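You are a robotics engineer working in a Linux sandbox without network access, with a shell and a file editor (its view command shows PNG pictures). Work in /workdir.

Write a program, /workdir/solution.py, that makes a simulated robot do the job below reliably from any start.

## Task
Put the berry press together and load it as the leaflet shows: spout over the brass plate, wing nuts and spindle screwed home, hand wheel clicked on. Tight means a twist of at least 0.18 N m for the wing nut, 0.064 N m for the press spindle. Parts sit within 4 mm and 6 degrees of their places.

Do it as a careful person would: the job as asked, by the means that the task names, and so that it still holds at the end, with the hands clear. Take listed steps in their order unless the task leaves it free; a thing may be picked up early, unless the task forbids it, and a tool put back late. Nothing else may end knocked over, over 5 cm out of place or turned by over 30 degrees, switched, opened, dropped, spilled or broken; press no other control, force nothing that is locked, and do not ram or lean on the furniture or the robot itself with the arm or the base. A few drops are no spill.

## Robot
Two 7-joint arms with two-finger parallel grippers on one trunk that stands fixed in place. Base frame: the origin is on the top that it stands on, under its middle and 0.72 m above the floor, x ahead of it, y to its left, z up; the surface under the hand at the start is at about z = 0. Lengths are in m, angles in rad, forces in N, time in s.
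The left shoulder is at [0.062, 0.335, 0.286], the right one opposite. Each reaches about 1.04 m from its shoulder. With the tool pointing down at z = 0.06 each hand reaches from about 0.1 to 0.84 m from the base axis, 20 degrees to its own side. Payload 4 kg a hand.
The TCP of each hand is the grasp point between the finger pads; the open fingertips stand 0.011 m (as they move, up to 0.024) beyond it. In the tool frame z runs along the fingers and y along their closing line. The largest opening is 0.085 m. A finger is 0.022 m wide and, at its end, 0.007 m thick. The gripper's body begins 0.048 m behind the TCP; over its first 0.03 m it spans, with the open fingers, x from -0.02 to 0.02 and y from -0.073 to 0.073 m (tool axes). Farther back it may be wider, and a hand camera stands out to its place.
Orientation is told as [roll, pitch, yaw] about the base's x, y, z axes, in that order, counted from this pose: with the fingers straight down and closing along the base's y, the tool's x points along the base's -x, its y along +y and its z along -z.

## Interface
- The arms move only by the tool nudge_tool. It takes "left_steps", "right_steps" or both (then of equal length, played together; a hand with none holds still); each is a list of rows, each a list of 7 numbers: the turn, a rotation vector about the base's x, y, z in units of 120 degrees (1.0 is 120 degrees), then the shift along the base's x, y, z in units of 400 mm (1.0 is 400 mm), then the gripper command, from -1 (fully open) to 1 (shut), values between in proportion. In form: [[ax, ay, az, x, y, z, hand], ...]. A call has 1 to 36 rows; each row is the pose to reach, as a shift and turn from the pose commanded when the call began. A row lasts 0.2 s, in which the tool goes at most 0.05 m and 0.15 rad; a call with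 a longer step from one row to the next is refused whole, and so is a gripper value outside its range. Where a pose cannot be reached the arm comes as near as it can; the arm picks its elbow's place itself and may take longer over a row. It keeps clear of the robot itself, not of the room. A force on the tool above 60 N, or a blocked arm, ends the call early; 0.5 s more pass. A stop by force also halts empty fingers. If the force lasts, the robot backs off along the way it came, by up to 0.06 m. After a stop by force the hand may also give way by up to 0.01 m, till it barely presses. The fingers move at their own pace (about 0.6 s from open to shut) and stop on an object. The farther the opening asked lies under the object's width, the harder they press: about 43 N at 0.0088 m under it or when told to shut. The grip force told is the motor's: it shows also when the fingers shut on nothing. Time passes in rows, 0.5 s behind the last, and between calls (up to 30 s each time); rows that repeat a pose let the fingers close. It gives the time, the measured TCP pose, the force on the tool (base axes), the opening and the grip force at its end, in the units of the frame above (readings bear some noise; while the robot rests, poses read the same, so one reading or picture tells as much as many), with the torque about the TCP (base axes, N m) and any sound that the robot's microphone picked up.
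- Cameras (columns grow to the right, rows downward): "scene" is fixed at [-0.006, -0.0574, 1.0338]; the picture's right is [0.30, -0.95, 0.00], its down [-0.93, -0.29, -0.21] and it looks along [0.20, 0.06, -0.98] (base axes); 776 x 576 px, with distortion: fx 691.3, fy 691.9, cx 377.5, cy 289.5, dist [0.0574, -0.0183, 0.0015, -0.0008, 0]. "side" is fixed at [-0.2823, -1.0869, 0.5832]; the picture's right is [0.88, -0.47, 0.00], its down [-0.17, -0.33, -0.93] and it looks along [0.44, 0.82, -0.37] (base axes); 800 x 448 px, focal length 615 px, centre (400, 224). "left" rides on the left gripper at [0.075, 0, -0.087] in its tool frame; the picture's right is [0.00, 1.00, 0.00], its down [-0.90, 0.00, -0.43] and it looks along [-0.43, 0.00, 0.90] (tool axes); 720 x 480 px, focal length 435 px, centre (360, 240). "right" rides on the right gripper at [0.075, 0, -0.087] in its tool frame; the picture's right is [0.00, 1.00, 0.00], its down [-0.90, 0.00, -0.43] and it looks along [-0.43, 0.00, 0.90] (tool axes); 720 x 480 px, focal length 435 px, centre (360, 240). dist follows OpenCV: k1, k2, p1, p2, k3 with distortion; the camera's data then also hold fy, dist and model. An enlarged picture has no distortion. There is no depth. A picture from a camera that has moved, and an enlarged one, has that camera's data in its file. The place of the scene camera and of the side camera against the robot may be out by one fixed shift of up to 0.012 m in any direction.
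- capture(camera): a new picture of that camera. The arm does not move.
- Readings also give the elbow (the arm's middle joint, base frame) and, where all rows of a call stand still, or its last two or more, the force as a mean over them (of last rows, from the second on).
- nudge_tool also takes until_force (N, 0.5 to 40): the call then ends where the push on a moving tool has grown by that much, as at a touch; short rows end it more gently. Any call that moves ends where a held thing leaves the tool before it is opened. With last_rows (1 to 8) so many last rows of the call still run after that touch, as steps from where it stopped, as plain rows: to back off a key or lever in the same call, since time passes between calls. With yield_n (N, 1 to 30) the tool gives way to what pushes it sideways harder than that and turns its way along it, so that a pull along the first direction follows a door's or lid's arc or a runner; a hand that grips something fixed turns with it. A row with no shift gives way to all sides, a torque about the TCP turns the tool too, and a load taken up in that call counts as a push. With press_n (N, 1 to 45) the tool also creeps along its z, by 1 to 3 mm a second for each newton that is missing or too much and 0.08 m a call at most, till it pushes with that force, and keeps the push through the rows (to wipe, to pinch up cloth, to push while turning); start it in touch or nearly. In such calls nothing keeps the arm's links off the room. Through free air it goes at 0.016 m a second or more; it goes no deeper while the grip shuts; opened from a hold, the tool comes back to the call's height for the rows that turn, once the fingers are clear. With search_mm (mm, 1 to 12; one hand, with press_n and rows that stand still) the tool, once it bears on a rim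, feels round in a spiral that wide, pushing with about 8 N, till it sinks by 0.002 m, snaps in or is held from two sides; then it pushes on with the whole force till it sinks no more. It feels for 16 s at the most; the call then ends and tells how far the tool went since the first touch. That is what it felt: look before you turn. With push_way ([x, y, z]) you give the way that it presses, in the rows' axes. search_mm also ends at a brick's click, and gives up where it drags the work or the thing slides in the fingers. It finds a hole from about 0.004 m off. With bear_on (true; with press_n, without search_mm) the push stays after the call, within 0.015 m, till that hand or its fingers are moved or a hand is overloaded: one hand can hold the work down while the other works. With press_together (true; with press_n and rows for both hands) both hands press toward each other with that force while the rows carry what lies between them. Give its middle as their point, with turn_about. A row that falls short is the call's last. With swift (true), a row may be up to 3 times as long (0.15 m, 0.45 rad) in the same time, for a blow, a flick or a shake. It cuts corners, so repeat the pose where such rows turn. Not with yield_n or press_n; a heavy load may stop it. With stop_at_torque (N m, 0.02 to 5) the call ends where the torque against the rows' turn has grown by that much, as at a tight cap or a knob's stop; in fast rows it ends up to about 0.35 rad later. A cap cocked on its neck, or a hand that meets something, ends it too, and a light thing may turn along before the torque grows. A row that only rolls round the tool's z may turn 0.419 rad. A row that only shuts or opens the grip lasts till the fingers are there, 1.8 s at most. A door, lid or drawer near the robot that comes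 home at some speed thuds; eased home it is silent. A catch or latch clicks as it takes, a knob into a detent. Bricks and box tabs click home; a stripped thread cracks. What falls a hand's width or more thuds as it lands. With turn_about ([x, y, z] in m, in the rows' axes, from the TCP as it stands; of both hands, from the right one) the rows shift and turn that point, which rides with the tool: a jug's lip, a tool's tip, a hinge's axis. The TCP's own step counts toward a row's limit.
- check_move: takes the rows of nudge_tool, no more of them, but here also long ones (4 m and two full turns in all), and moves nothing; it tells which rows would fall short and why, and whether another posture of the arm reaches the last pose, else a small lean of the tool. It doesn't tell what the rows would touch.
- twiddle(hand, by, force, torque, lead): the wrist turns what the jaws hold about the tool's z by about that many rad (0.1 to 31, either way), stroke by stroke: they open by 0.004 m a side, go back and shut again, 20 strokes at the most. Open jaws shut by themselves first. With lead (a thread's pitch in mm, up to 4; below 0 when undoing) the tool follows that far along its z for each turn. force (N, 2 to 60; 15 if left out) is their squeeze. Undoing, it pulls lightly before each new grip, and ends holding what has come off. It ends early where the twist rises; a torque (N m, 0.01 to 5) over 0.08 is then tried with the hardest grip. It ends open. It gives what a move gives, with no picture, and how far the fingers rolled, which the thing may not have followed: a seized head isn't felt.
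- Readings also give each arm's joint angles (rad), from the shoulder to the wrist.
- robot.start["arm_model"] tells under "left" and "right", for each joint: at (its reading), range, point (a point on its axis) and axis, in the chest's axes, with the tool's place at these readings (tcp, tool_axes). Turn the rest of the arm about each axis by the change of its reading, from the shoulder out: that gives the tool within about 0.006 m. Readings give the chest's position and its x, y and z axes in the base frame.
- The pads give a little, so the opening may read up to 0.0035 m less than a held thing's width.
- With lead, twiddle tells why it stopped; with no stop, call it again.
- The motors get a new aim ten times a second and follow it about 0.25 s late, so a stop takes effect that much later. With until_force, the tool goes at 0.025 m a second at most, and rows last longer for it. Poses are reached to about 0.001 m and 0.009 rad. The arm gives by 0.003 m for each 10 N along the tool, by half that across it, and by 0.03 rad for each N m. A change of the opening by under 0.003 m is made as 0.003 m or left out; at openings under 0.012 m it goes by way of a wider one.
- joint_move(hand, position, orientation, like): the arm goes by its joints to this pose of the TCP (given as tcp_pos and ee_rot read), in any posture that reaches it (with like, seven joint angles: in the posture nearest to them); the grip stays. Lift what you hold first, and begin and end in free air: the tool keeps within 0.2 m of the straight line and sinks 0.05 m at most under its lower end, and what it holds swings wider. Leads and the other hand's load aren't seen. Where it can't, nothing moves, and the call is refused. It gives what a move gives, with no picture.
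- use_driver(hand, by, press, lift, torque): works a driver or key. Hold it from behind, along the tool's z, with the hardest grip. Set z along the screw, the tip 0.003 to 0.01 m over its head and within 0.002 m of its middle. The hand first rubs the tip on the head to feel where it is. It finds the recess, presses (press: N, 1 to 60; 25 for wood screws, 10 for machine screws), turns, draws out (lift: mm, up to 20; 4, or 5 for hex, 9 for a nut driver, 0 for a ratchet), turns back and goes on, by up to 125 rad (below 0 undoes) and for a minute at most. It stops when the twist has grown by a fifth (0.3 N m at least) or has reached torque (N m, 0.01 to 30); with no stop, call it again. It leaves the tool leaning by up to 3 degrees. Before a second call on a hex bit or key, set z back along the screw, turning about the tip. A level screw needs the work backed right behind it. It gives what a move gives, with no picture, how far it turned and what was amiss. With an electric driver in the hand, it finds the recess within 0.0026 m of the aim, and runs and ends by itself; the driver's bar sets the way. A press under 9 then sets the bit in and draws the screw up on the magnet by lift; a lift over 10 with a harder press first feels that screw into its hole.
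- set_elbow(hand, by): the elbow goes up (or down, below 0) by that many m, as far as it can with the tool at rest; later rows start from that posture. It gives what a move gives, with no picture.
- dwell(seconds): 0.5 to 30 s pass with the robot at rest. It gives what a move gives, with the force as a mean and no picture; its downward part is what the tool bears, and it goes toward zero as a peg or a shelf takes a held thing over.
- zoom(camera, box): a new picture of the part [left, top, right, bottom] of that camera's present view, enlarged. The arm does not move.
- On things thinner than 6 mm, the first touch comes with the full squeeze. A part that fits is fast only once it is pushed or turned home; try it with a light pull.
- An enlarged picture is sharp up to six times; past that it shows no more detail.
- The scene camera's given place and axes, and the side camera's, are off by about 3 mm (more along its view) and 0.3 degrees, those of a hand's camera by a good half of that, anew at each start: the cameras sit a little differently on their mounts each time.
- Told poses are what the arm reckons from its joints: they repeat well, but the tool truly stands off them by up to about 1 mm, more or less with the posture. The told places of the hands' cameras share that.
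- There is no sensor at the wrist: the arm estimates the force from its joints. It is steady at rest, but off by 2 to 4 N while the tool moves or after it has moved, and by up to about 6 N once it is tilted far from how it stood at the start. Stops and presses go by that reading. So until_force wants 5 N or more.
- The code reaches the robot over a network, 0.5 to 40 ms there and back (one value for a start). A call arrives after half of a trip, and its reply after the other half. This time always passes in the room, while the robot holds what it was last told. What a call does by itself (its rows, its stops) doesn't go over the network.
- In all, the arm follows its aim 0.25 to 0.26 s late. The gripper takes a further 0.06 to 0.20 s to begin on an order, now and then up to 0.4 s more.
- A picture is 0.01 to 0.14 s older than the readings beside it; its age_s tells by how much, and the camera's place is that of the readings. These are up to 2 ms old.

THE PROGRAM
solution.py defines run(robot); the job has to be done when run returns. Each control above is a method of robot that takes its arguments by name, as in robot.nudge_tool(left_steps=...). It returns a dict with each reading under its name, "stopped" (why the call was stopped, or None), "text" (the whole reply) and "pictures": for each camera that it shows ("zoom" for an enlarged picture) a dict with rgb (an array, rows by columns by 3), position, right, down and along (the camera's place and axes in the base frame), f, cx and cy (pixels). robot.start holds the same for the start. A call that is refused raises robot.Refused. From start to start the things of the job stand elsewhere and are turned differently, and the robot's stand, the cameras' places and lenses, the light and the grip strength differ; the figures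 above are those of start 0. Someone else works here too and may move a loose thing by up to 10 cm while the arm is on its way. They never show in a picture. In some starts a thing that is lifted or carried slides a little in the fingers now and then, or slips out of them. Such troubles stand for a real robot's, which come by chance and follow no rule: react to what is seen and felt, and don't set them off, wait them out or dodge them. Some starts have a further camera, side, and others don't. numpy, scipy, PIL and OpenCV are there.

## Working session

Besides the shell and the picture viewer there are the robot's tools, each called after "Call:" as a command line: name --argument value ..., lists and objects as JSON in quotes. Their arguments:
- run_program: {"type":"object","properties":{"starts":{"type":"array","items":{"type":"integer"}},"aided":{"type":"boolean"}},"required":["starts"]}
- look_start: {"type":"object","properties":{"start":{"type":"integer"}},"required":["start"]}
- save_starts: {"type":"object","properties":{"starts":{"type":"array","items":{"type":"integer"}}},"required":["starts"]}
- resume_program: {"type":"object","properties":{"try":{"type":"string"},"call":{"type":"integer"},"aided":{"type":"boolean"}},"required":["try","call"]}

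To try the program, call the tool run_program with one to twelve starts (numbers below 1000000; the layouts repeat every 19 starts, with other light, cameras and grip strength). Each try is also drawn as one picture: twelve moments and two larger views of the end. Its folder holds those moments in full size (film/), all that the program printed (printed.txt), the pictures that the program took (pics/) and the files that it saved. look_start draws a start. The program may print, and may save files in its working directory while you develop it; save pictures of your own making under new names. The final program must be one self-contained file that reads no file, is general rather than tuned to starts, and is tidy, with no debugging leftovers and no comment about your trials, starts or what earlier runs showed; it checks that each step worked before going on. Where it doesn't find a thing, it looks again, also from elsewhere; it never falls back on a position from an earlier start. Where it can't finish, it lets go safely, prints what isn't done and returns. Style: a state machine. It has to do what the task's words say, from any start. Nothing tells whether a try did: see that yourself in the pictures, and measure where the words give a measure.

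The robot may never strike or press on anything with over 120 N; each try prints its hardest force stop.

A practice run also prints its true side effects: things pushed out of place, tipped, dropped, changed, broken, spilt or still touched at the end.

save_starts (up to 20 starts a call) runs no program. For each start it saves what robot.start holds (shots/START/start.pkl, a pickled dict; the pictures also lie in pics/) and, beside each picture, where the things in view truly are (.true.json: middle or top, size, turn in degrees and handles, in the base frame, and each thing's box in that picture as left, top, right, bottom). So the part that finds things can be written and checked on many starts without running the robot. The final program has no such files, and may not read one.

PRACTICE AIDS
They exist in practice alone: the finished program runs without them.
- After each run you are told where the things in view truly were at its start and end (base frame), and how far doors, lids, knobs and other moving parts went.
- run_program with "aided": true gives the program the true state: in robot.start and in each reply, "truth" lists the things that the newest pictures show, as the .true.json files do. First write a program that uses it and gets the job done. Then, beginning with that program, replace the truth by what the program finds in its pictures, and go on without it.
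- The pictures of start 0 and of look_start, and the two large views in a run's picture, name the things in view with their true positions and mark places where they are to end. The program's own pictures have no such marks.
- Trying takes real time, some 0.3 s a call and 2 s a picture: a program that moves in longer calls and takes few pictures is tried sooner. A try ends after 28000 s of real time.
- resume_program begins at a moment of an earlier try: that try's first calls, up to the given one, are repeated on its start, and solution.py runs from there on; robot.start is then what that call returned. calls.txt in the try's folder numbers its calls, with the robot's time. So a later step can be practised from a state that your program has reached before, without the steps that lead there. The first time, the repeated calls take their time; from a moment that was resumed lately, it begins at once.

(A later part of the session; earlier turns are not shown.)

```bash
cd /workdir; cat src/00_head.py src/14_things.py; cat dev/debug.py; cat dev/lg.sh
```

```text
"""Put the berry press together and load it, in the order of the leaflet."""

import collections
import contextlib
import enum
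import functools
import heapq
import itertools

import cv2
import numpy as np
from scipy.spatial import ConvexHull
from scipy.spatial.transform import Rotation

cv2.setNumThreads(1)

MM = 0.001
DEG = np.pi / 180
X, Y, Z = np.eye(3)
HANDS = ("left", "right")

# Which of the turns about and shifts along x, y and z a fit may make.
ANY_WAY, UPRIGHT, ON_TABLE = (1, 1, 1, 1, 1, 1), (0, 0, 1, 1, 1, 1), (0, 0, 1, 1, 1, 0)
SHIFT_ONLY, SIDEWAYS = (0, 0, 0, 1, 1, 1), (0, 0, 0, 1, 1, 0)


# ----------------------------------------------------------------------------
# Poses (4 x 4 matrices, in metres)
# ----------------------------------------------------------------------------

def unit(v):
    v = np.asarray(v, float)
    return v / np.maximum(np.linalg.norm(v, axis=-1, keepdims=True), 1e-12)


def rot(vector):
    return Rotation.from_rotvec(vector).as_matrix()


def rotvec(matrix):
    return Rotation.from_matrix(matrix[..., :3, :3]).as_rotvec()


def pose(position=(0, 0, 0), axes=np.eye(3)):
    position, axes = np.asarray(position, float), np.asarray(axes, float)
    out = np.zeros(np.broadcast_shapes(position.shape[:-1], axes.shape[:-2]) + (4, 4))
    out[..., :3, :3], out[..., :3, 3], out[..., 3, 3] = axes, position, 1
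    return out


def turn(vector):
    return pose(axes=rot(vector))


def inv(frame):
    return np.linalg.inv(frame)


def apply(frame, points):
    """Points given in `frame`, told in the frame's parent; frames may be stacked."""
    points = np.asarray(points)
    if points.ndim == 1:
        return frame[..., :3, :3] @ points + frame[..., :3, 3]
    return points @ np.swapaxes(frame[..., :3, :3], -1, -2) + frame[..., None, :3, 3]


def angle(a, b):
    return np.arccos(np.clip(np.sum(unit(a) * unit(b), -1), -1, 1))


def swing(a, b):
    """The rotation vector of the shortest turn from direction a to direction b."""
    return unit(np.cross(a, b)) * angle(a, b)[..., None]


def wrap(a):
    return (a + np.pi) % (2 * np.pi) - np.pi


def heading(v):
    return np.arctan2(v[..., 1], v[..., 0])


def compass(a):
    return np.stack([np.cos(a), np.sin(a), np.zeros_like(a)], -1)


# ----------------------------------------------------------------------------
# The things of the job
# ----------------------------------------------------------------------------

# A tint weighs how much redder, yellower and lighter than the table a spot is, how busy it is, and
# whether its grain runs away from the robot. The last number is the threshold.
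RED, PINK = (3, 0, 0.3, 0.5, 0, 0.8), (2.1, -3.4, -0.9, -0.5, 0, 0.6)
WHITE, STEEL = (-6, -2.8, -0.5, 0.6, 0, 1), (-4.8, -1.3, -1.4, 1.7, 0, 1)
BROWN, DARK = (4.3, -1, 0, 2, 0, 0.4), (-1.5, 0.3, -0.7, 2.9, 0, 1.1)
SLATS, BRASS = (0.1, 1.2, -0.2, 2.3, 0, 0.9), (-0.4, 2.3, 1.4, 1.5, 0, 1.5)
BORED, PINE = (0, 0, 0.5, 2, 0, 0.6), (0, 0.6, 0.7, 0.3, 0.8, -0.4)

ALL_ROUND = range(0, 360, 15)

# `tool` is the hand's pose in the part's axes. Only a `final` grip lets the part be put into the press.
Grip = collections.namedtuple("Grip", "width tool cost final")

# A thread takes `length` mm above its seat and is tight from a twist of `tight` N m on.
# The fingers clear the part's head all round at an opening of `span` mm, and tighten it in turns of `nip` rad,
# with the TCP `tcp` mm above the part's underside.
Thread = collections.namedtuple("Thread", "pitch length tight span nip tcp")


def top_grips(width, floor, yaws=ALL_ROUND, leans=(0, 8, 16, 24, 32), offset=(0, 0), cost=0.0, final=True, pivot=8):
    """Grips from above across `width`, with the lowest corner of the fingertips at the height `floor`.

    The fingers lean about a point that lies `pivot` mm behind their tips.
    """
    grips = []
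    for yaw, lean in itertools.product(yaws, sorted({side * lean * DEG for lean in leans for side in (-1, 1)})):
        tips = pose(MM * np.array([offset[0] - pivot * np.sin(lean), offset[1], floor + 11 * abs(np.sin(lean))]))
        tool = turn(yaw * DEG * Z) @ tips @ pose(axes=rot(lean * Y) @ DOWN) @ pose(-finger_reach(width) * MM * Z)
        grips.append(Grip(width, tool, cost + 0.8 * abs(lean) + 3 * lean ** 2, final))
    return grips


def side_grips(width, height, yaws=range(0, 360, 10), depths=(7, 4), offset=(0, 0), cost=0.0):
    """Grips from the side or from below, with the fingertips `depths` past the axis, to pass a part on or shift it."""
    grips = []
    for yaw, side, lean, depth in itertools.product(yaws, (-1, 1), range(45, 166, 15), depths):
        tool = pose(MM * np.array([*offset, height]), rot(yaw * DEG * Z) @ rot(side * lean * DEG * Y) @ DOWN)
        grips.append(Grip(width, tool @ pose((depth - finger_reach(width)) * MM * Z),
                          cost + 2 - 0.1 * depth + abs(lean - 95) / 100, False))
    return grips


def pan_grips():
    """By the spout, or by the wall."""
    grips = top_grips(18, 9.5, [-90], offset=(66, 0)) + side_grips(18, 15, [90, 270], offset=(0, -68))
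    return grips + [grip for y in (-49, 49) for grip in top_grips(5, 9.5, leans=(0, 12), offset=(0, y), cost=0.5)]


def yoke_grips():
    """Across the middle; across an end, or by its faces, where it has fallen over."""
    grips = top_grips(28, 2.5, (0, 180)) + top_grips(28, 5, (0, 180), cost=0.5)
    for x in (-45, 45):
        grips += side_grips(28, 6, (0, 180), offset=(x, 0))
        grips += [grip._replace(tool=pose(6 * MM * Z, rot(side * 90 * DEG * X)) @ grip.tool)
                  for side in (-1, 1) for grip in top_grips(12, -8, (0, 180), offset=(x, 0), cost=1.5, final=False)]
    return grips


def nut_grips():
    """Across the hub or the wing tips; by one wing where there is no more room."""
    grips = side_grips(35.8, 13.5, (90, 270), (7, 4, 1.5))
    for floor in (2, 4.5):
        grips += top_grips(16, floor, (0, 180), [0], cost=0.1 * floor)
    for floor in (7, 9.5, 11.5):
        grips += top_grips(35.8, floor, (90, 270), [0], cost=0.1 * floor)
        grips += top_grips(35.8, floor - 2, (90, 270), (15, 30), cost=0.1 * floor, final=False)
    for x in (-13, 13):
        grips += top_grips(3.7, 11, (0, 180), (0, 15, 30, 45), offset=(x, 0), cost=1.5, final=False)
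    return grips


class Thing:
    """Something on the table, how it looks, and where it was last seen.

    It looks the same after a turn by `period` degrees about its axis (0: after any turn).
    It stands within `askew` degrees of facing the robot.
    `grain` is the size in mm of the detail that would only mislead the search for its edges.
    """

    def __init__(self, name, shape, tint, period=0, tilts=(0,), askew=180, grain=0.3, by_hue=False,
                 least_share=0.42):
        self.name, self.shape, self.tint, self.period, self.tilts = name, shape, np.array(tint), period, tilts
        self.askew, self.grain, self.by_hue, self.least_share = askew, grain, by_hue, least_share
        self.free = UPRIGHT
        self.pose = None
        self.leads = []           # other poses in which it may have been seen, the likeliest first
        self.missed_at = []       # where it was looked for in vain

    @property
    def centre(self):
        return apply(self.pose, self.shape.centre)

    @property
    def striking(self):
        """Whether it is unlikely to be taken for something else."""
        return tuple(self.tint) == RED or self.shape.radius > 0.2

    def lowest(self, poses):
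        return apply(poses, self.shape.corners)[..., 2].min(-1)

    def guesses(self, about, spread, count, tumbled=False):
        """Poses in which it might lie with its middle near the point."""
        random = np.random.default_rng(1)
        tilts = random.choice([*self.tilts, 25, 50, 75, 90, 90, 105, 160, 180] if tumbled else self.tilts, count)
        yaws = np.linspace(-self.askew, self.askew, count, endpoint=False) * DEG
        axes = rot(compass(random.uniform(0, 2 * np.pi, count)) * tilts[:, None] * DEG) @ rot(np.outer(yaws, Z))
        return pose(about + random.normal(0, spread, (count, 3)) - axes @ self.shape.centre, axes)


class Part(Thing):
    """A part that goes into the press, centred on `base`, with its underside `height` mm above the table.

    It first meets its base `entry` mm above that. The fingers let go of it `fall` mm above that.
    """

    def __init__(self, name, shape, tint, base, height, entry, grips, across=0, squeeze=9, fall=0, thread=None,
                 snaps=False, reversible=False, **looks):
        super().__init__(name, shape, tint, **looks)
        self.base, self.place, self.entry = base, pose((across * MM, 0, height * MM)), entry * MM
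        self._grips, self.squeeze, self.thread, self.reversible = grips, squeeze, thread, reversible
        self.fall, self.snaps, self.free = fall * MM, snaps, ANY_WAY
        self.foot = getattr(base, "foot", base)
        self.handled = self.fitted = False

    @property
    def grips(self):
        return self._grips

    @property
    def seat(self):
        """Its pose once it is in its place: on its base, and a little nearer to the middle of the press."""
        seat, base = self.foot.pose @ self.place, self.base
        if base is not self.foot:
            top = base.shape.corners[:, 2].max() * Z
            astray = apply(base.pose, top) - apply(self.foot.pose @ base.place, top)
            seat[:3, 3] += astray - np.clip(0.3 * astray, -0.4 * MM, 0.4 * MM)
        return seat

    def misfit(self):
        """How far it lies beside and above its place, and by what angle it is off."""
        off = inv(self.seat) @ self.pose
        shift = apply(off, self.shape.centre) - self.shape.centre
        folds = 360 // self.period if self.period and not self.thread else 0
        askew = wrap(folds * heading(off[:3, 0])) / max(folds, 1)
        return np.hypot(*shift[:2]), shift[2], 0 if self.shape.rounded else np.hypot(angle(off[:3, 2], Z), askew)

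    @property
    def seated(self):
        beside, above, askew = self.misfit()
        return np.hypot(beside, above) < (8 if self.fall else 3.2) * MM and askew < 5 * DEG

    @property
    def on_thread(self):
        beside, above, askew = self.misfit()
        return bool(self.thread) and beside < 2.5 * MM and abs(above) < (self.thread.length + 2) * MM and askew < 7 * DEG

    def could_rest(self, at, solids):
        """Whether, in this pose, it lies on the table or on the solids without being sunk in them."""
        points = apply(at, self.shape.skin)
        room = np.minimum(clearance(points[:, None], solids), points[:, 2])
        return np.mean(room < -2 * MM) < 0.15 and room.min() < 12 * MM

    def seen_at(self, at):
        upside_down = self.reversible and at[2, 2] < 0
        self.pose = at @ pose(2 * self.shape.centre, FLIP) if upside_down else at


class WingNut(Part):
    def __init__(self, foot, across):
        super().__init__("wing nut", nut_shape(), BRASS, foot, 124, 16, nut_grips(), across=across,
                         thread=Thread(1.25, 7.3, 0.18, 46, 0.2, 27.5), period=180, tilts=(0, 0, 25, 50, 90, 122))

    @property
    def grips(self):
        """Fallen over, it rests on a wing tip, so the fingertips have to go nearly down to what it lies on."""
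        if self.pose[2, 2] > 0.4 or abs(self.pose[2, 0]) > 0.45:
            return self._grips
        tips = apply(self.pose, 13.5 * MM * Z)
        ground = inv(self.pose) @ pose((*tips[:2], self.lowest(self.pose)), rot(heading(self.pose[:3, 0]) * Z))
        low = top_grips(35.2, 0.5, (90, 270), [0], cost=1, final=False)
        low += top_grips(35.2, 0.3, (90, 270), (10, 18), cost=1.5, final=False, pivot=22)
        return self._grips + [grip._replace(tool=ground @ grip.tool) for grip in low]


def press_parts(foot):
    """The parts in the order of the leaflet."""
    pan = Part("juice pan", pan_shape(), WHITE, foot, 14, 7, pan_grips(), period=360)
    strainer = Part("strainer plate", strainer_shape(), WHITE, pan, 18, 20, top_grips(57.4, 5) + side_grips(57.4, 12, depths=[2]),
                    tilts=(0, 10))
    cage = Part("slatted cage", cage_shape(), SLATS, strainer, 22, 16, top_grips(72.5, 36) + side_grips(72.5, 15),
                reversible=True, tilts=(0, 12), grain=0.5)
    pouch = Part("berry pouch", pouch_shape(), PINK, cage, 32, 50, top_grips(53, 23) + side_grips(53, 12),
                 squeeze=4, fall=29, reversible=True, tilts=(0, 20), grain=0.8, by_hue=True, least_share=0.3)
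    plate = Part("press plate", plate_shape(), BROWN, cage, 68, 14, top_grips(14, 11.5) + side_grips(58, 5),
                 tilts=(0, 12))
    block = Part("thrust block", block_shape(), DARK, plate, 78, 14, top_grips(34, 7) + side_grips(34, 8),
                 tilts=(0, 15, 30))
    yoke = Part("press yoke", yoke_shape(), RED, foot, 112, 28, yoke_grips(), period=180, tilts=(0, 0, 10))
    nuts = [WingNut(foot, across) for across in (-POST, POST)]
    spindle = Part("press spindle", spindle_shape(), STEEL, yoke, 102.5, 28,
                   top_grips(28, 42.5, leans=[0]) + side_grips(11.5, 24) + side_grips(11.5, 17) + side_grips(28, 50),
                   thread=Thread(3, 9, 0.064, 36, 1.0, 66.5),
                   tilts=(0, 68, 79, 79, 90, 100), grain=0.5, least_share=0.3)
    wheel = Part("hand wheel", wheel_shape(), RED, spindle, 159, 13, top_grips(58, 1.5) + side_grips(58, 6.5),
                 snaps=True, tilts=(0, 15))
    return [pan, strainer, cage, pouch, plate, block, yoke, *nuts, spindle, wheel]




# ---- development only ----
import pickle,time,os,sys,traceback
np.set_printoptions(precision=4,suppress=True,linewidth=200)
LOG=[];VIEWS=[];TAG=[''];FITS=[];SNAPS=[];JOB=[None];TXT=[];TRUTH={}
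def say(*a,loud=False):
    s=' '.join(str(x) for x in a);TXT.append(s)
    if loud: print(s[:230])
def fmt(T): return f"{(T[:3,3]/MM).round(1)} tilt {angle(T[:3,2],Z)/DEG:.1f} yaw {heading(T[:3,0])/DEG:.1f}"
_call=Link.call
def _logged(self,control,**a):
    try: r=_call(self,control,**a)
    except Setback as e: LOG.append((control,a,{'refused':str(e)}));say('REFUSED',e,loud=True);raise
    LOG.append((control,a,{k:v for k,v in r.items() if k!='pictures'}))
    if r.get('truth'):
        TRUTH['now']=r['truth'];A=TRUTH.setdefault('all',{})
        if not TAG[0].startswith('survey'): A.clear()
        A.update({(t['name'],*np.round(t['centre'],2)):t for t in r['truth']})
    if control in('nudge_tool','twiddle','joint_move','dwell','check_move'):
        extra=[l.replace("; the commanded pose now lies on the row's line, as far along as the tool got",'').replace('the force on the tool changed by as much as was asked','FORCE') for l in r['text'].split('\n') if not l.startswith(('left_','right_','left joints','right joints','chest','time','every row')) and 'stops so far' not in l]
        opt={k:v for k,v in a.items() if not k.endswith('steps') and control!='joint_move'}
        h=a.get('hand') or ('left' if 'left_steps' in a else 'right' if 'right_steps' in a else JOB[0].arm.name)
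        one=len(a.get(h+'_steps',[]))==1
        if extra or opt or one or control=='joint_move': say('    #',len(LOG),control,h,opt,extra,*([f"z {r[h+'_tcp_pos'][2]/MM:.1f} F",np.round(r[h+'_force'],1),'M',np.round(r[h+'_torque'],3),f"gap {r[h+'_finger_gap']/MM:.1f} grip {r[h+'_gripper_force']} q7 {r[h+'_joint angles'][6]}"] if h+'_force' in r else []))
    return r
Link.call=_logged
_look=Arm.look
def _looked(self,*a,**k):
    v=_look(self,*a,**k);v.picture.n=len(VIEWS);VIEWS.append(dict(tag=TAG[0],arm=self.name,camera=v.camera,tool=self.tool,gap=self.gap,call=len(LOG),at=a,in_hand=self.in_hand,truth=TRUTH.get('now')));return v
Arm.look=_looked
_refine=refine
def refine(thing,starts,views,reach=6,free=ANY_WAY,spin=False):
    T,s=_refine(thing,starts,views,reach,free,spin)
    who=sys._getframe(1).f_code.co_name
    if who not in('_judge','<lambda>'):
        V=VIEWS[views[-1].picture.n];W=V['camera']@inv(views[-1].camera)
        names={id(t.shape):t.name for t in JOB[0].scene.things};names.update({id(finger_shape(g)):g for g in {round(v['gap']) for v in VIEWS[-6:]}|{round(a.gap) for a in JOB[0].scene.arms}});names[id(PALM)]='palm'
        FITS.append(dict(name=thing.name,who=who,views=[v.picture.n for v in views],T=W@T,start=W@starts[0],share=s,frame=W,free=free,reach=reach,blockers=[[(names.get(id(b)),W@at) for b,at in v.blockers] for v in views]))
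        c=apply(W@T,thing.shape.centre);tr=[t for t in V['truth'] or [] if t['name']==thing.name];e=''
        if tr: t=min(tr,key=lambda t:np.linalg.norm(c-t['centre']));e=f"err {((c-t['centre'])/MM).round(1)} ttilt {t.get('tilt',0)}"
        d=apply(T,thing.shape.centre)-apply(starts[0],thing.shape.centre)
        say(f"   fit{len(FITS)-1} {who} {thing.name} s {s:.2f} d {(d/MM).round(1)} r {(rotvec(T@inv(starts[0]))/DEG).round(1)} at {fmt(W@T)}",e)
    return T,s
def snap(job): return dict(v=2,poses=[t.pose for t in job.scene.things],fitted=[p.fitted for p in job.parts],arm=job.arm.name,arms=[(a.mount,a.asked_gap,a.held and job.parts.index(a.held),a.in_hand,a.hold and tuple(a.hold),a.depth_error) for a in job.scene.arms],places=[p.place for p in job.parts],leads=[list(p.leads) for p in job.parts],handled=[p.handled for p in job.parts],setbacks=[job.setbacks[p] for p in job.parts])
def restore(job,s):
    for t,p in zip(job.scene.things,s['poses'] if 'v' in s else s['poses'][1::-1]+s['poses'][2:]): t.pose=p
    for t,p,q in zip(job.parts,s['fitted'],s['places']): t.fitted=p;t.place[0,3]=q[0,3]
    for p,l,h,n in zip(job.parts,s.get('leads',[]),s.get('handled',[]),s.get('setbacks',[])): p.leads=l;p.handled=h;job.setbacks[p]=n
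    for a,(m,g,h,i,hold,de) in zip(job.scene.arms,s['arms']):
        a.mount,a.asked_gap,a.held,a.in_hand,a.hold,a.depth_error=m,g,None if h is None else job.parts[h],i,hold and Grip(*hold),de
        a.calibrated=True;job.lost=False
        if a.name==s['arm']: job.arm=a
def _wrap(name):
    f=getattr(Job,name)
    def g(self):
        TAG[0]=name+' '+(self.part.name if self.part else '');SNAPS.append((len(LOG),name,snap(self)))
        say(f"[{len(LOG)} t{self.link.readings['time']:.0f} cpu{time.process_time():.0f}] {TAG[0].upper()} {self.arm.name}")
        try: return f(self)
        except Setback as e: say(f"  [{len(LOG)}] SETBACK in {TAG[0]}: {e}");print(len(LOG),name,end=' ');raise
    setattr(Job,name,g)
_take=Arm.take
def _took(self,part,grip):
    say(f"   take {self.name} w {grip.width} cost {grip.cost:.2f} final {grip.final} lean {angle(grip.tool[:3,2],-Z)/DEG:.0f} worldlean {angle((part.pose@grip.tool)[:3,2],-Z)/DEG:.0f} q {self.reading('joint angles').round(2)}");return _take(self,part,grip)
Arm.take=_took
DROP=0;DROPPED=collections.Counter();RND=[None]
_travel=Arm.travel
def _travelled(self,way):
    if DROP and self.held and TAG[0].startswith(('carry','hand_over')) and not DROPPED[self.held] and RND[0].random()<DROP:
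        DROPPED[self.held]+=1;k=int(RND[0].integers(1,len(way)+1));g=self.asked_gap
        say(f"DROP {self.held.name} row {k}/{len(way)} at",(way[k-1][:3,3]/MM).round(),loud=True)
        self.run(way[:k]);self.grip(min(85,self.gap+25));self.grip(g)
        raise Setback('test drop')
    return _travel(self,way)
Arm.travel=_travelled
_find=Job.find
def _found(self,survey,thing,found):
    _find(self,survey,thing,found);at=thing.pose;c=[t for t in TRUTH.get('all',{}).values() if thing.name in t['name']]
    if c:
        t=min(c,key=lambda t:np.linalg.norm(apply(at,thing.shape.centre)-t['centre'])) if at is not None else c[0]
        e=99 if at is None else np.linalg.norm((apply(at,thing.shape.centre)-t['centre'])[:2])/MM
        if e>6 or thing is self.part: say('   found',thing.name,at is not None and fmt(at),f"err {e:.0f} true",t['centre'],t.get('tilt',0),'leads',[round(min(np.linalg.norm(apply(l,thing.shape.centre)-t['centre']) for t in c)/MM) for l in thing.leads],loud=e>6)
    elif at is None: say('   NOT found',thing.name,loud=True)
    return at
Job.find=_found
RESUME=None;EXPERIMENT=None
def run(robot):
    t0=time.time();RND[0]=np.random.default_rng(int(abs(robot.start['left_tcp_pos'][0])*1e5))
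    for s in State:
        if s is not State.DONE: _wrap(s.name.lower())
    job=None
    try:
        if RESUME:
            for k,v in RESUME[2].items(): robot.start.setdefault(k,v)
            LOG.extend([('old',{},{})]*RESUME[3])
        job=JOB[0]=Job(robot)
        if RESUME: restore(job,RESUME[1])
        if EXPERIMENT: EXPERIMENT(job)
        elif RESUME: job.run(State[RESUME[0].upper()])
        else: job.run()
    except Exception: say(traceback.format_exc());print(traceback.format_exc()[-900:])
    finally:
        say(f"fitted {sum(p.fitted for p in job.parts)}/11 real {time.time()-t0:.0f} cpu {time.process_time():.0f}",loud=True)
        open('log.txt','w').write('\n'.join(TXT)+'\n')
        pickle.dump(({a:b for a,b in robot.start.items() if a!='pictures'},LOG,VIEWS),open('log.pkl','wb'));pickle.dump((FITS,SNAPS),open('fits.pkl','wb'))
#!/bin/bash
# lg.sh RUN from to [width]
awk -v a=$2 -v b=$3 '{if(match($0,/^\[[0-9]+/)){n=substr($0,2,RLENGTH-1)+0}; if(n>=a&&n<=b)print}' /workdir/runs/$1/log.txt | grep -v NEXT_PART | sed 's/  */ /g;s/\[ /[/g;s/ cpu[0-9]*//;s/measure_press/mp/' | sed "s/.stops so far[^]]*//" | cut -c1-${4:-200}
```

```bash
cd /workdir/dev; ./lg.sh 025_start56 300 440 230; cat show.py; cat t30.py
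```

```text
[302 t383] LOWER THRUST BLOCK left
 # 303 nudge_tool left {'until_force': 6} [] z 108.5 F [1.7 -0.7 -0.4] M [0.07 0.09 0.08] gap 33.9 grip 34.7 q7 -0.103
[303 t386] LET_GO THRUST BLOCK left
 # 304 nudge_tool left {} [] z 108.6 F [2. -0.6 0.1] M [0.07 0.18 0.03] gap 40.0 grip 0.1 q7 -0.101
[305 t388] VERIFY THRUST BLOCK left
 fit71 mp press foot s 0.58 d [-0.4 -0.5 -2.7] r [0. 0. -0.2] at [253.3 56.8 -2.7] tilt 0.0 yaw -113.3 err [-0.2 -0.5 -3.3] ttilt 0
 fit72 mp thrust block s 0.80 d [0.2 -0.7 -0.2] r [0.4 0.1 -1.2] at [254.1 55.5 77.8] tilt 0.4 yaw 50.6 err [0.1 -0.6 -0.2] ttilt 0
[312 t391] AIM PRESS YOKE left
 fit73 mp press foot s 0.53 d [0.1 1.6 -0.1] r [0. 0. 0.1] at [253.3 58.3 -0.1] tilt 0.0 yaw -113.3 err [-0.1 1.1 -0.6] ttilt 0
[319 t401] LOCATE PRESS YOKE right
 fit74 locate press yoke s 0.73 d [0.6 0.2 0.5] r [-0.5 -2.2 -0.1] at [351.9 -320.5 9.8] tilt 6.6 yaw -95.9 err [0.6 0.5 0.4] ttilt 6
[324 t407] PICK PRESS YOKE right
 take right w 28 cost 0.00 final True lean 0 worldlean 7 q [-0.22 0.44 -0.14 2.36 -0.16 0.34 1.71]
 fit75 take press yoke s 0.62 d [-0.1 0.1 0. ] r [0. 0. -0.] at [351.7 -320.5 9.8] tilt 6.6 yaw -95.9 err [0.5 0.5 0.4] ttilt 6
 # 328 nudge_tool right {'until_force': 8} [] z 36.0 F [-0.9 -0.1 2.5] M [0.04 -0.2 0.18] gap 40.3 grip 0.0 q7 1.714
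 # 329 nudge_tool right {} [] z 35.8 F [-1.4 -0.9 1.7] M [0.17 -0.11 0.16] gap 28.1 grip 35.6 q7 1.712
 fit76 _see_held press yoke s 0.58 d [-0.7 0. 0.6] r [0. 0. 0.] at [351.9 -321.4 9.5] tilt 6.5 yaw -95.9 err [0.7 -0.4 0.1] ttilt 6
 fit77 _see_held press yoke s 0.67 d [-0.9 0.1 1. ] r [1.2 -1.6 -0.7] at [351.7 -321.9 9.2] tilt 4.9 yaw -96.0 err [0.7 -0.7 -0.2] ttilt 6
 # 331 nudge_tool right {'until_force': 10} ['stopped in row 5 (right hand): the held thing left the tool; the commanded pose is now the measured one'] z 61.1 F [-1. -0.9 0.1] M [0.3 -0.36 -0.04] gap 19.1 grip 0.1 q7 1.696
 [331] SETBACK in pick press yoke: the press yoke did not come up with the hand
[331 t416] RECOVER PRESS YOKE right
 # 332 nudge_tool right {} ['stopped in row 1 (right hand): the held thing left the tool; the commanded pose is now the measured one'] z 61.0 F [-1. -1. 0.1] M [0.3 -0.36 -0.04] gap 19.1 grip 0.2 q7 1.696
[335 t423] SURVEY PRESS YOKE right
 # 336 nudge_tool right {} [] z 380.2 F [-1. 0.9 -0.5] M [-0.05 -0.25 -0.05] gap 85.3 grip 0.2 q7 0.056
 # 356 nudge_tool left {} [] z 379.9 F [1.8 -1. -0.5] M [0.14 0.23 -0.01] gap 85.3 grip 0.1 q7 0.04
 found press yoke [355.1 -319.4 8.1] tilt 7.3 yaw -95.0 err 1 true [0.355, -0.321, 0.018] 6 leads [463, 425, 341]
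[373 t455] AIM PRESS YOKE left
 fit78 mp press foot s 0.53 d [-0.4 0.3 -0.5] r [0. 0. -0.2] at [252.9 58.3 -0.5] tilt 0.0 yaw -113.3 err [-0.5 1.1 -1.1] ttilt 0
[380 t491] LOCATE PRESS YOKE right
 fit79 locate press yoke s 0.73 d [0.5 -0.1 1.6] r [-0.5 -3.1 -0.1] at [356.1 -319.6 9.7] tilt 6.5 yaw -94.7 err [1. 0.4 0.3] ttilt 6
[385 t497] PICK PRESS YOKE right
 take right w 28 cost 0.00 final True lean 0 worldlean 7 q [-0.28 0.45 -0.23 2.33 -0.04 0.35 1.61]
 fit80 take press yoke s 0.64 d [-0.1 -0.1 0. ] r [0. 0. -0.] at [356. -319.5 9.6] tilt 6.5 yaw -94.7 err [0.8 0.5 0.3] ttilt 6
 # 389 nudge_tool right {'until_force': 8} [] z 36.1 F [-0.6 -0.3 1.7] M [-0.01 -0.22 0.1 ] gap 40.3 grip 0.0 q7 1.59
 # 390 nudge_tool right {} [] z 36.0 F [-0.8 -0.2 1.8] M [-0.05 -0.19 0.18] gap 28.1 grip 35.4 q7 1.59
 fit81 _see_held press yoke s 0.61 d [0. 0. 0.4] r [0. 0. 0.] at [356.2 -319.6 9.5] tilt 6.5 yaw -94.8 err [0. 0.4 0.1] ttilt 6
 fit82 _see_held press yoke s 0.69 d [-0.1 0.1 0.9] r [-0.1 -1.1 0.1] at [356.2 -320.1 9. ] tilt 5.3 yaw -94.9 err [0. 0.1 -0.3] ttilt 6
 # 392 nudge_tool right {'until_force': 10} [] z 60.8 F [0. 0.1 -3.6] M [0.14 0.01 0.01] gap 28.1 grip 35.4 q7 1.588
[392 t506] CARRY PRESS YOKE right
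 fit83 _see_held press yoke s 0.58 d [0.9 -0.1 0.9] r [0. 0. 0.] at [252.8 59. 149.1] tilt 0.3 yaw -113.2 err [-0.2 1. -0.2] ttilt 0
 fit84 _see_held press yoke s 0.64 d [0.6 0.1 3.6] r [-0.3 -1.6 0.3] at [252.1 57. 147.1] tilt 1.3 yaw -113.2 err [-0.9 -0.8 -2.2] ttilt 0
 # 396 nudge_tool right {} [] z 179.3 F [-1. -0.8 -2.4] M [0.02 -0.19 -0.03] gap 28.1 grip 35.3 q7 -0.18
 fit85 _see_held press yoke s 0.64 d [0.1 0. -0.2] r [0. -0. -0.] at [253. 57.8 149.4] tilt 0.4 yaw -113.2 err [-0.9 -1.1 -1.9] ttilt 1
 fit86 _see_held press yoke s 0.64 d [0.1 0. -0.1] r [-0.1 -0. 0.1] at [253.1 57.8 149.4] tilt 0.4 yaw -113.2 err [-0.9 -1.1 -1.9] ttilt 1
 # 398 nudge_tool right {} [] z 179.2 F [-1. -0.7 -2.4] M [0.02 -0.2 -0.01] gap 28.1 grip 35.7 q7 -0.18
 fit87 check_press press foot s 0.57 d [-2.7 -5.8 0. ] r [0. 0. 0.] at [250.2 52.5 -0. ] tilt 0.0 yaw -113.3 err [-3.3 -4.8 -0.6] ttilt 0
 [399] SETBACK in carry press yoke: the press seems to have been moved
[399 t513] RECOVER PRESS YOKE right
[399 t513] PUT_DOWN PRESS YOKE right
 [401] SETBACK in put_down press yoke: the right arm finds no place for the press yoke
[401 t518] RECOVER PRESS YOKE right
[401 t518] PUT_DOWN PRESS YOKE right
 [401] SETBACK in put_down press yoke: the right arm finds no place for the press yoke
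[401 t518] RECOVER PRESS YOKE right
[401 t518] PUT_DOWN PRESS YOKE right
 [401] SETBACK in put_down press yoke: the right arm finds no place for the press yoke
[401 t518] RECOVER PRESS YOKE right
[401 t518] PUT_DOWN PRESS YOKE right
 [401] SETBACK in put_down press yoke: the right arm finds no place for the press yoke
[401 t518] RECOVER PRESS YOKE right
[401 t518] PUT_DOWN PRESS YOKE right
 [401] SETBACK in put_down press yoke: the right arm finds no place for the press yoke
[401 t518] RECOVER PRESS YOKE right
[401 t518] PUT_DOWN PRESS YOKE right
 [401] SETBACK in put_down press yoke: the right arm finds no place for the press yoke
[401 t518] RECOVER PRESS YOKE right
[401 t518] PUT_DOWN PRESS YOKE right
 [401] SETBACK in put_down press yoke: the right arm finds no place for the press yoke
[401 t518] RECOVER PRESS YOKE right
[401 t518] PUT_DOWN PRESS YOKE right
 [401] SETBACK in put_down press yoke: the right arm finds no place for the press yoke
[401 t518] RECOVER PRESS YOKE right
[401 t518] PUT_DOWN PRESS YOKE right
 [401] SETBACK in put_down press yoke: the right arm finds no place for the press yoke
[401 t518] RECOVER PRESS YOKE right
[401 t518] PUT_DOWN PRESS YOKE right
 [401] SETBACK in put_down press yoke: the right arm finds no place for the press yoke
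[401 t518] RECOVER PRESS YOKE right
[401 t518] PUT_DOWN PRESS YOKE right
 [401] SETBACK in put_down press yoke: the right arm finds no place for the press yoke
[401 t518] RECOVER PRESS YOKE right
[401 t518] PUT_DOWN PRESS YOKE right
 [401] SETBACK in put_down press yoke: the right arm finds no place for the press yoke
[401 t518] RECOVER PRESS YOKE right
[401 t518] PUT_DOWN PRESS YOKE right
 [401] SETBACK in put_down press yoke: the right arm finds no place for the press yoke
[401 t518] FINISH PRESS YOKE right
fitted 6/11 real 1195 138
"""show.py [size] RUN:i,j ... draws fits"""
from core import *
a=sys.argv[1:];size=int(a.pop(0)) if a[0].isdigit() else 0;ims=[];lab=[]
for x in a:
    d,ii=x.split(':')
    for i in ii.split(','):
        f,th,views=get_fit('/workdir/runs/'+d,int(i))
        for v in views: ims.append(draw(v,[(th.shape,f['T'])],crop=size or None));lab.append(f"{d} {i} {f['who']} {f['share']:.2f}")
if not size: ims=[cv2.resize(i,(600,400),interpolation=cv2.INTER_AREA) for i in ims]
mont(ims,min(len(ims),1800//(size or 600)),'/workdir/view/a.png',labels=lab)
"""top view of the modelled scene + the pictures: t30.py RUN:CALL..."""
from core import *
ims=[]
for x in sys.argv[1:]:
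    d,c=x.split(':');d='../runs/'+d;job=job_at(d,int(c));V=load_run(d)[2];p=job.part
    vs=[v for v in V if not v['at'] and v['tag'].startswith('survey')];last=max([v['call'] for v in vs if v['call']<=int(c)]);vs=[v for v in vs if last-45<v['call']<=last]
    def off(v):
        q=apply(inv(v['camera']),p.centre);return abs(q[0]/q[2])+abs(q[1]/q[2]+.2)
    v=mkview(min(vs,key=off));big=Shape(5).tube(90,0,1).line((0,0,0),(0,0,1))
    ims.append(draw(v,[(big,pose(p.centre)),(p.shape,p.pose)]+[(b.shape,b.pose) for b in job.boards+[job.foot]],crop=600))
mont(ims,min(3,len(ims)) if len(ims)!=4 else 2,'/workdir/view/a.png',labels=sys.argv[1:])
```

```bash
cd /workdir/dev; python show.py 025_start56:87,78; grep -h "check_press" ../runs/025_*/log.txt | awk '{print}' | sed 's/  */ /g;s/\[ /[/g' | sed 's/ r \[.*err/ err/' | awk '{printf "%s\n", $0}' | python -c "
import sys,re,numpy as np
R=[]
for l in sys.stdin:
    m=re.search(r's ([\d.]+) d \[([^]]*)\]',l);R.append((float(m[1]),np.linalg.norm([float(x) for x in m[2].split()])))
R=np.array(R);print(len(R),np.percentile(R[:,0],[0,1,5,50]),np.sort(R[:,1])[-15:].round(1),np.median(R[:,1]))"; cat ../src/20_view.py
```

```text
125 [0.41   0.4496 0.5    0.61  ] [1.3 1.4 1.4 1.4 1.6 1.6 1.6 1.7 1.7 1.9 1.9 1.9 2.1 2.6 6.4] 0.7071067811865475
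# ----------------------------------------------------------------------------
# Pictures, and fitting the models to them
# ----------------------------------------------------------------------------

class Picture:
    """One picture with its sharp edges, sorted by their direction for quick look-up."""

    BINS = 12

    def __init__(self, data):
        self.f, self.cx, self.cy = data["f"], data["cx"] - 0.5, data["cy"] - 0.5
        self.rgb = np.ascontiguousarray(data["rgb"], np.uint8)
        self.height, self.width = self.rgb.shape[:2]
        self._find_edges()
        self._nearest = None

    def shrunk(self, by, hue_only=False):
        """A smaller copy, in which threads and knurls melt into plain outlines."""
        rows, cols = self.height // by, self.width // by
        rgb = cv2.resize(self.rgb[:rows * by, :cols * by], (cols, rows), interpolation=cv2.INTER_AREA)
        if hue_only:
            soft = cv2.GaussianBlur(rgb.astype(np.float32), (0, 0), 0.7) + 8
            rgb = np.minimum(128 * soft / soft.mean(2, keepdims=True), 255)
        return Picture({"rgb": rgb, "f": self.f / by, "cx": (self.cx + 0.5) / by, "cy": (self.cy + 0.5) / by})

    def _find_edges(self):
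        image = np.sqrt(self.rgb.astype(np.float32) + 30) * 22

        def gradient(sigma):
            soft = cv2.GaussianBlur(image, (0, 0), sigma)
            return cv2.Sobel(soft, -1, 1, 0, scale=1 / 8), cv2.Sobel(soft, -1, 0, 1, scale=1 / 8)

        def total(channels):
            return channels[..., 0] + channels[..., 1] + channels[..., 2]

        (gx, gy), (wide_x, wide_y) = gradient(0.9), gradient(3.0)
        xx, xy, yy = total(gx * gx), total(gx * gy), total(gy * gy)
        strength = np.sqrt((xx + yy) / 2 + np.hypot((xx - yy) / 2, xy))
        sine, cosine, energy = (cv2.GaussianBlur(v, (0, 0), 1.3) for v in (2 * xy, xx - yy, xx + yy))
        across = 0.5 * np.arctan2(sine, cosine)
        nx, ny = np.cos(across), np.sin(across)
        sharp = np.sqrt(total(((gx - wide_x) * nx[..., None] + (gy - wide_y) * ny[..., None]) ** 2))
        v, u = np.indices(strength.shape, dtype=np.float32)
        ahead = cv2.remap(strength, u + nx, v + ny, cv2.INTER_LINEAR)
        behind = cv2.remap(strength, u - nx, v - ny, cv2.INTER_LINEAR)
        grain = max(0.3, np.percentile(sharp[::3, ::3], 40))
        keep = (strength >= ahead) & (strength > behind) & (sharp > 2 * grain) & (sharp > 0.3 * strength)
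        keep &= (strength > 2.2 * grain) & (np.hypot(sine, cosine) > 0.55 * energy)
        keep &= strength > 0.2 * cv2.dilate(strength, np.ones((9, 9), np.uint8))
        keep[:3] = keep[-3:] = keep[:, :3] = keep[:, -3:] = False
        count, chain = cv2.connectedComponents(keep.astype(np.uint8))
        keep &= (np.bincount(chain[keep], sharp[keep] / grain - 2, count) > 14)[chain]
        shift = 0.5 * (ahead - behind)[keep] / (2 * strength - ahead - behind)[keep]
        self.normals = np.column_stack([nx[keep], ny[keep]])
        self.edges = np.column_stack([u[keep], v[keep]]) + shift[:, None] * self.normals
        self.normals = np.vstack([[1, 0], self.normals]).astype(np.float32)[:65535]
        self.edges = np.vstack([[-9999, -9999], self.edges]).astype(np.float32)[:65535]

    def nearest(self, u, v, across):
        """For each place, the index of the nearest edge point whose normal is about `across`."""
        if self._nearest is None:
            self._nearest = np.zeros((self.BINS, self.height, self.width), np.uint16)
            cols, rows = np.round(self.edges).astype(int).T
            for k in range(self.BINS):
                alike = np.abs(self.normals[1:] @ compass(k * np.pi / self.BINS)[:2]) > np.cos(17 * DEG)
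                index = np.flatnonzero(alike) + 1
                if len(index):
                    empty = np.ones((self.height, self.width), np.uint8)
                    empty[rows[index], cols[index]] = 0
                    _, label = cv2.distanceTransformWithLabels(empty, cv2.DIST_L2, 5, labelType=cv2.DIST_LABEL_PIXEL)
                    table = np.zeros(label.max() + 1, np.uint16)
                    table[label[rows[index], cols[index]]] = index
                    self._nearest[k] = table[label]
        return self._nearest[np.round(across * self.BINS / np.pi).astype(int) % self.BINS,
                             np.clip(v + 0.5, 0, self.height - 1).astype(int),
                             np.clip(u + 0.5, 0, self.width - 1).astype(int)]


class View:
    """A picture, its camera's pose in some frame, and what blocks its sight there."""

    def __init__(self, picture, camera, blockers=(), claimed=None):
        self.picture, self.camera, self.blockers = picture, camera, list(blockers)
        self.eye = camera[:3, 3]
        self.claimed = claimed    # the pixels near edges that are known to belong to other things

    def within(self, frame):
        """The same view, told in the axes of `frame`."""
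        back = inv(frame)
        return View(self.picture, back @ self.camera, [(shape, back @ at) for shape, at in self.blockers])

    def behind(self, solids):
        """The same view, with more solids that block its sight."""
        return View(self.picture, self.camera, self.blockers + list(solids))

    def among(self, solids):
        """The same view behind the solids, blind to the edges that they account for."""
        view, claimed = self.behind(solids), np.zeros((self.picture.height, self.picture.width), np.uint8)
        for shape, at in solids:
            points, clear = view.sight(shape, at[None], slice(None))
            u, v, depth = self.project(apply(at, points[clear]))
            for spot in np.column_stack([u, v, 2 * MM * self.picture.f / depth])[self.shows(u, v)].round().astype(int):
                cv2.circle(claimed, spot[:2].tolist(), int(spot[2]), 1, -1)
        return View(self.picture, self.camera, view.blockers, claimed > 0)

    def coarser(self, at, grain, hue_only=False):
        """The same view with pixels of about `grain` mm at the point `at`."""
        by = int(np.clip(round(grain * MM * self.picture.f / np.linalg.norm(at - self.eye)), 1, 6))
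        if by == 1 and not hue_only:
            return self
        claimed = None if self.claimed is None else self.claimed[by // 2::by, by // 2::by]
        return View(self.picture.shrunk(by, hue_only), self.camera, self.blockers, claimed)

    def project(self, points):
        p, local = self.picture, (points - self.eye) @ self.camera[:3, :3]
        depth = np.maximum(local[..., 2], 0.005)
        return p.cx + p.f * local[..., 0] / depth, p.cy + p.f * local[..., 1] / depth, depth

    def shows(self, u, v, border=3):
        shown = (np.minimum(u, v) > border) & (u < self.picture.width - border) & (v < self.picture.height - border)
        if self.claimed is not None:
            shown[shown] = ~self.claimed[v[shown].astype(int), u[shown].astype(int)]
        return shown

    def rays(self, u, v):
        p = self.picture
        return np.stack([(u - p.cx) / p.f, (v - p.cy) / p.f, np.ones_like(u)], -1) @ self.camera[:3, :3].T

    def covered(self, solids):
        """The pixels that show the solids, or nearly."""
        rows, cols = self.picture.height, self.picture.width
        v, u = np.mgrid[1:rows:3, 1:cols:3].astype(float)
        mask = np.zeros(u.shape, np.uint8)
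        for shape, at in solids:
            us, vs, _ = self.project(apply(at, shape.corners))
            box = (u > us.min()) & (u < us.max()) & (v > vs.min()) & (v < vs.max())
            beyond = apply(inv(at), self.eye + 2 * self.rays(u[box], v[box]))
            mask[box] |= shape.hides(beyond[None], apply(inv(at), self.eye)[None])[0]
        return cv2.resize(cv2.dilate(mask, None), (cols, rows), interpolation=cv2.INTER_NEAREST) > 0

    def sight(self, shape, poses, pick):
        """The picked edge points of the shape at each pose, in its own axes, and which are in sight."""
        eyes = apply(inv(poses), self.eye)
        points = shape.edges(eyes, pick)
        clear = ~shape.hides(points, eyes, shape.rounded)
        toward = apply(poses, shape.centre) - self.eye
        for blocker, at in self.blockers:
            aside = apply(at, blocker.centre) - self.eye
            if angle(toward, aside).min() < 1.3 * (shape.radius / np.linalg.norm(toward[0])
                                                   + blocker.radius / np.linalg.norm(aside)):
                clear &= ~blocker.hides(apply(inv(at) @ poses, points), apply(inv(at), self.eye)[None])
        return points, clear

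    def match(self, points, tangents):
        """Pair model points with picture edges: the edges' planes of sight, the distances, a pixel's size."""
        p = self.picture
        u, v, depth = self.project(points)
        t = tangents @ self.camera[:3, :3]
        du, dv = t[..., 0] - t[..., 2] * (u - p.cx) / p.f, t[..., 1] - t[..., 2] * (v - p.cy) / p.f
        index = p.nearest(u, v, np.arctan2(du, -dv))
        (eu, ev), (nu, nv) = p.edges.T[:, index], p.normals.T[:, index]
        planes = np.stack([nu, nv, -(nu * (eu - p.cx) + nv * (ev - p.cy)) / p.f], -1) @ self.camera[:3, :3].T
        across, along = (u - eu) * nu + (v - ev) * nv, (v - ev) * nu - (u - eu) * nv
        pixel = depth / p.f
        return planes, np.hypot(across, np.maximum(np.abs(along) - 1, 0)) * pixel, pixel, self.shows(u, v)


def fit(shape, poses, views, widths, samples=10 ** 6, free=ANY_WAY):
    """Pull each pose onto the edges in the views, with ever narrower `widths` (mm) of attraction.

    `free` tells which turns and shifts about x, y and z are allowed. Gives the poses, the best
    first, and for each the share of its visible edges that the pictures bear out.
    """
    pick = np.unique(np.linspace(0, len(shape.points) - 1, min(samples, len(shape.points))).astype(int))
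    poses, free = poses.copy(), np.asarray(free, float)
    for step, width in enumerate([*widths, widths[-1]]):
        if step % 4 == 0 or step == len(widths):
            sights = [view.sight(shape, poses, pick) for view in views]
        centre = apply(poses, shape.centre)
        tangents = shape.tangents[pick] @ np.swapaxes(poses[:, :3, :3], 1, 2)
        normal, pull = np.zeros((len(poses), 6, 6)), np.zeros((len(poses), 6, 1))
        found, expected = np.zeros((2, len(poses)))
        for view, (local, clear) in zip(views, sights):
            points = apply(poses, local)
            planes, apart, pixel, shown = view.match(points, tangents)
            weight = (clear & shown) / (1 + (apart / np.maximum(width * MM, 1.5 * pixel)) ** 2) ** 2
            rows = np.concatenate([np.cross(points - centre[:, None], planes) / shape.radius, planes], -1) * free
            weighted = np.swapaxes(rows * weight[..., None], 1, 2)
            normal += weighted @ rows
            pull -= weighted @ np.sum(planes * (points - view.eye), -1, keepdims=True)
            found += weight.sum(1)
            expected += (clear & shown).sum(1)
        if step == len(widths):
            shares = found / np.maximum(expected, 0.15 * len(pick))
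            order = np.argsort(-shares * found ** 0.5)
            return poses[order], shares[order]
        change = np.linalg.solve(normal + np.eye(6) * (0.002 * width * found + 1e-3)[:, None, None], pull)[..., 0]
        poses[:, :3, :3] = rot(change[:, :3] / shape.radius) @ poses[:, :3, :3]
        poses[:, :3, 3] = centre + change[:, 3:] - poses[:, :3, :3] @ shape.centre


def refine(thing, starts, views, reach=6, free=ANY_WAY, spin=False):
    """The pose that suits the views best, and its share.

    It is sought within about `reach` mm of the starts, and with `spin` at every turn about the thing's own axis.
    """
    shape, random = thing.shape, np.random.default_rng(0)
    at = apply(starts[0], shape.centre)
    coarse = [view.coarser(at, thing.grain, hue_only) for view in views for hue_only in {False, thing.by_hue}]
    poses, _ = fit(shape, starts, coarse, np.geomspace(reach, 1, 8), 90, free)
    if spin:
        spun = poses[0] @ turn(np.outer(np.arange(0, thing.period, 6) * DEG, Z))
        poses, _ = fit(shape, np.concatenate([poses[:6], spun]), coarse, (3, 2, 1.5, 1), 240, free)
    for spread in (1, 0.6, 0.3):
        best = np.repeat(poses[:6], 10, 0)
        jolt = random.normal(0, min(reach, 3) * spread * MM, (len(best), 6)) * free
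        jolt[::10] = 0
        shaken = pose(best[:, :3, 3] + jolt[:, 3:], rot(jolt[:, :3] / shape.radius) @ best[:, :3, :3])
        poses, _ = fit(shape, shaken, coarse, np.geomspace(4 * spread, 0.6, 8), 180, free)
    poses, shares = fit(shape, poses[:4], coarse if thing.by_hue else views, (0.6, 0.5, 0.4, 0.4, 0.4), free=free)
    return poses[0], shares[0]
```

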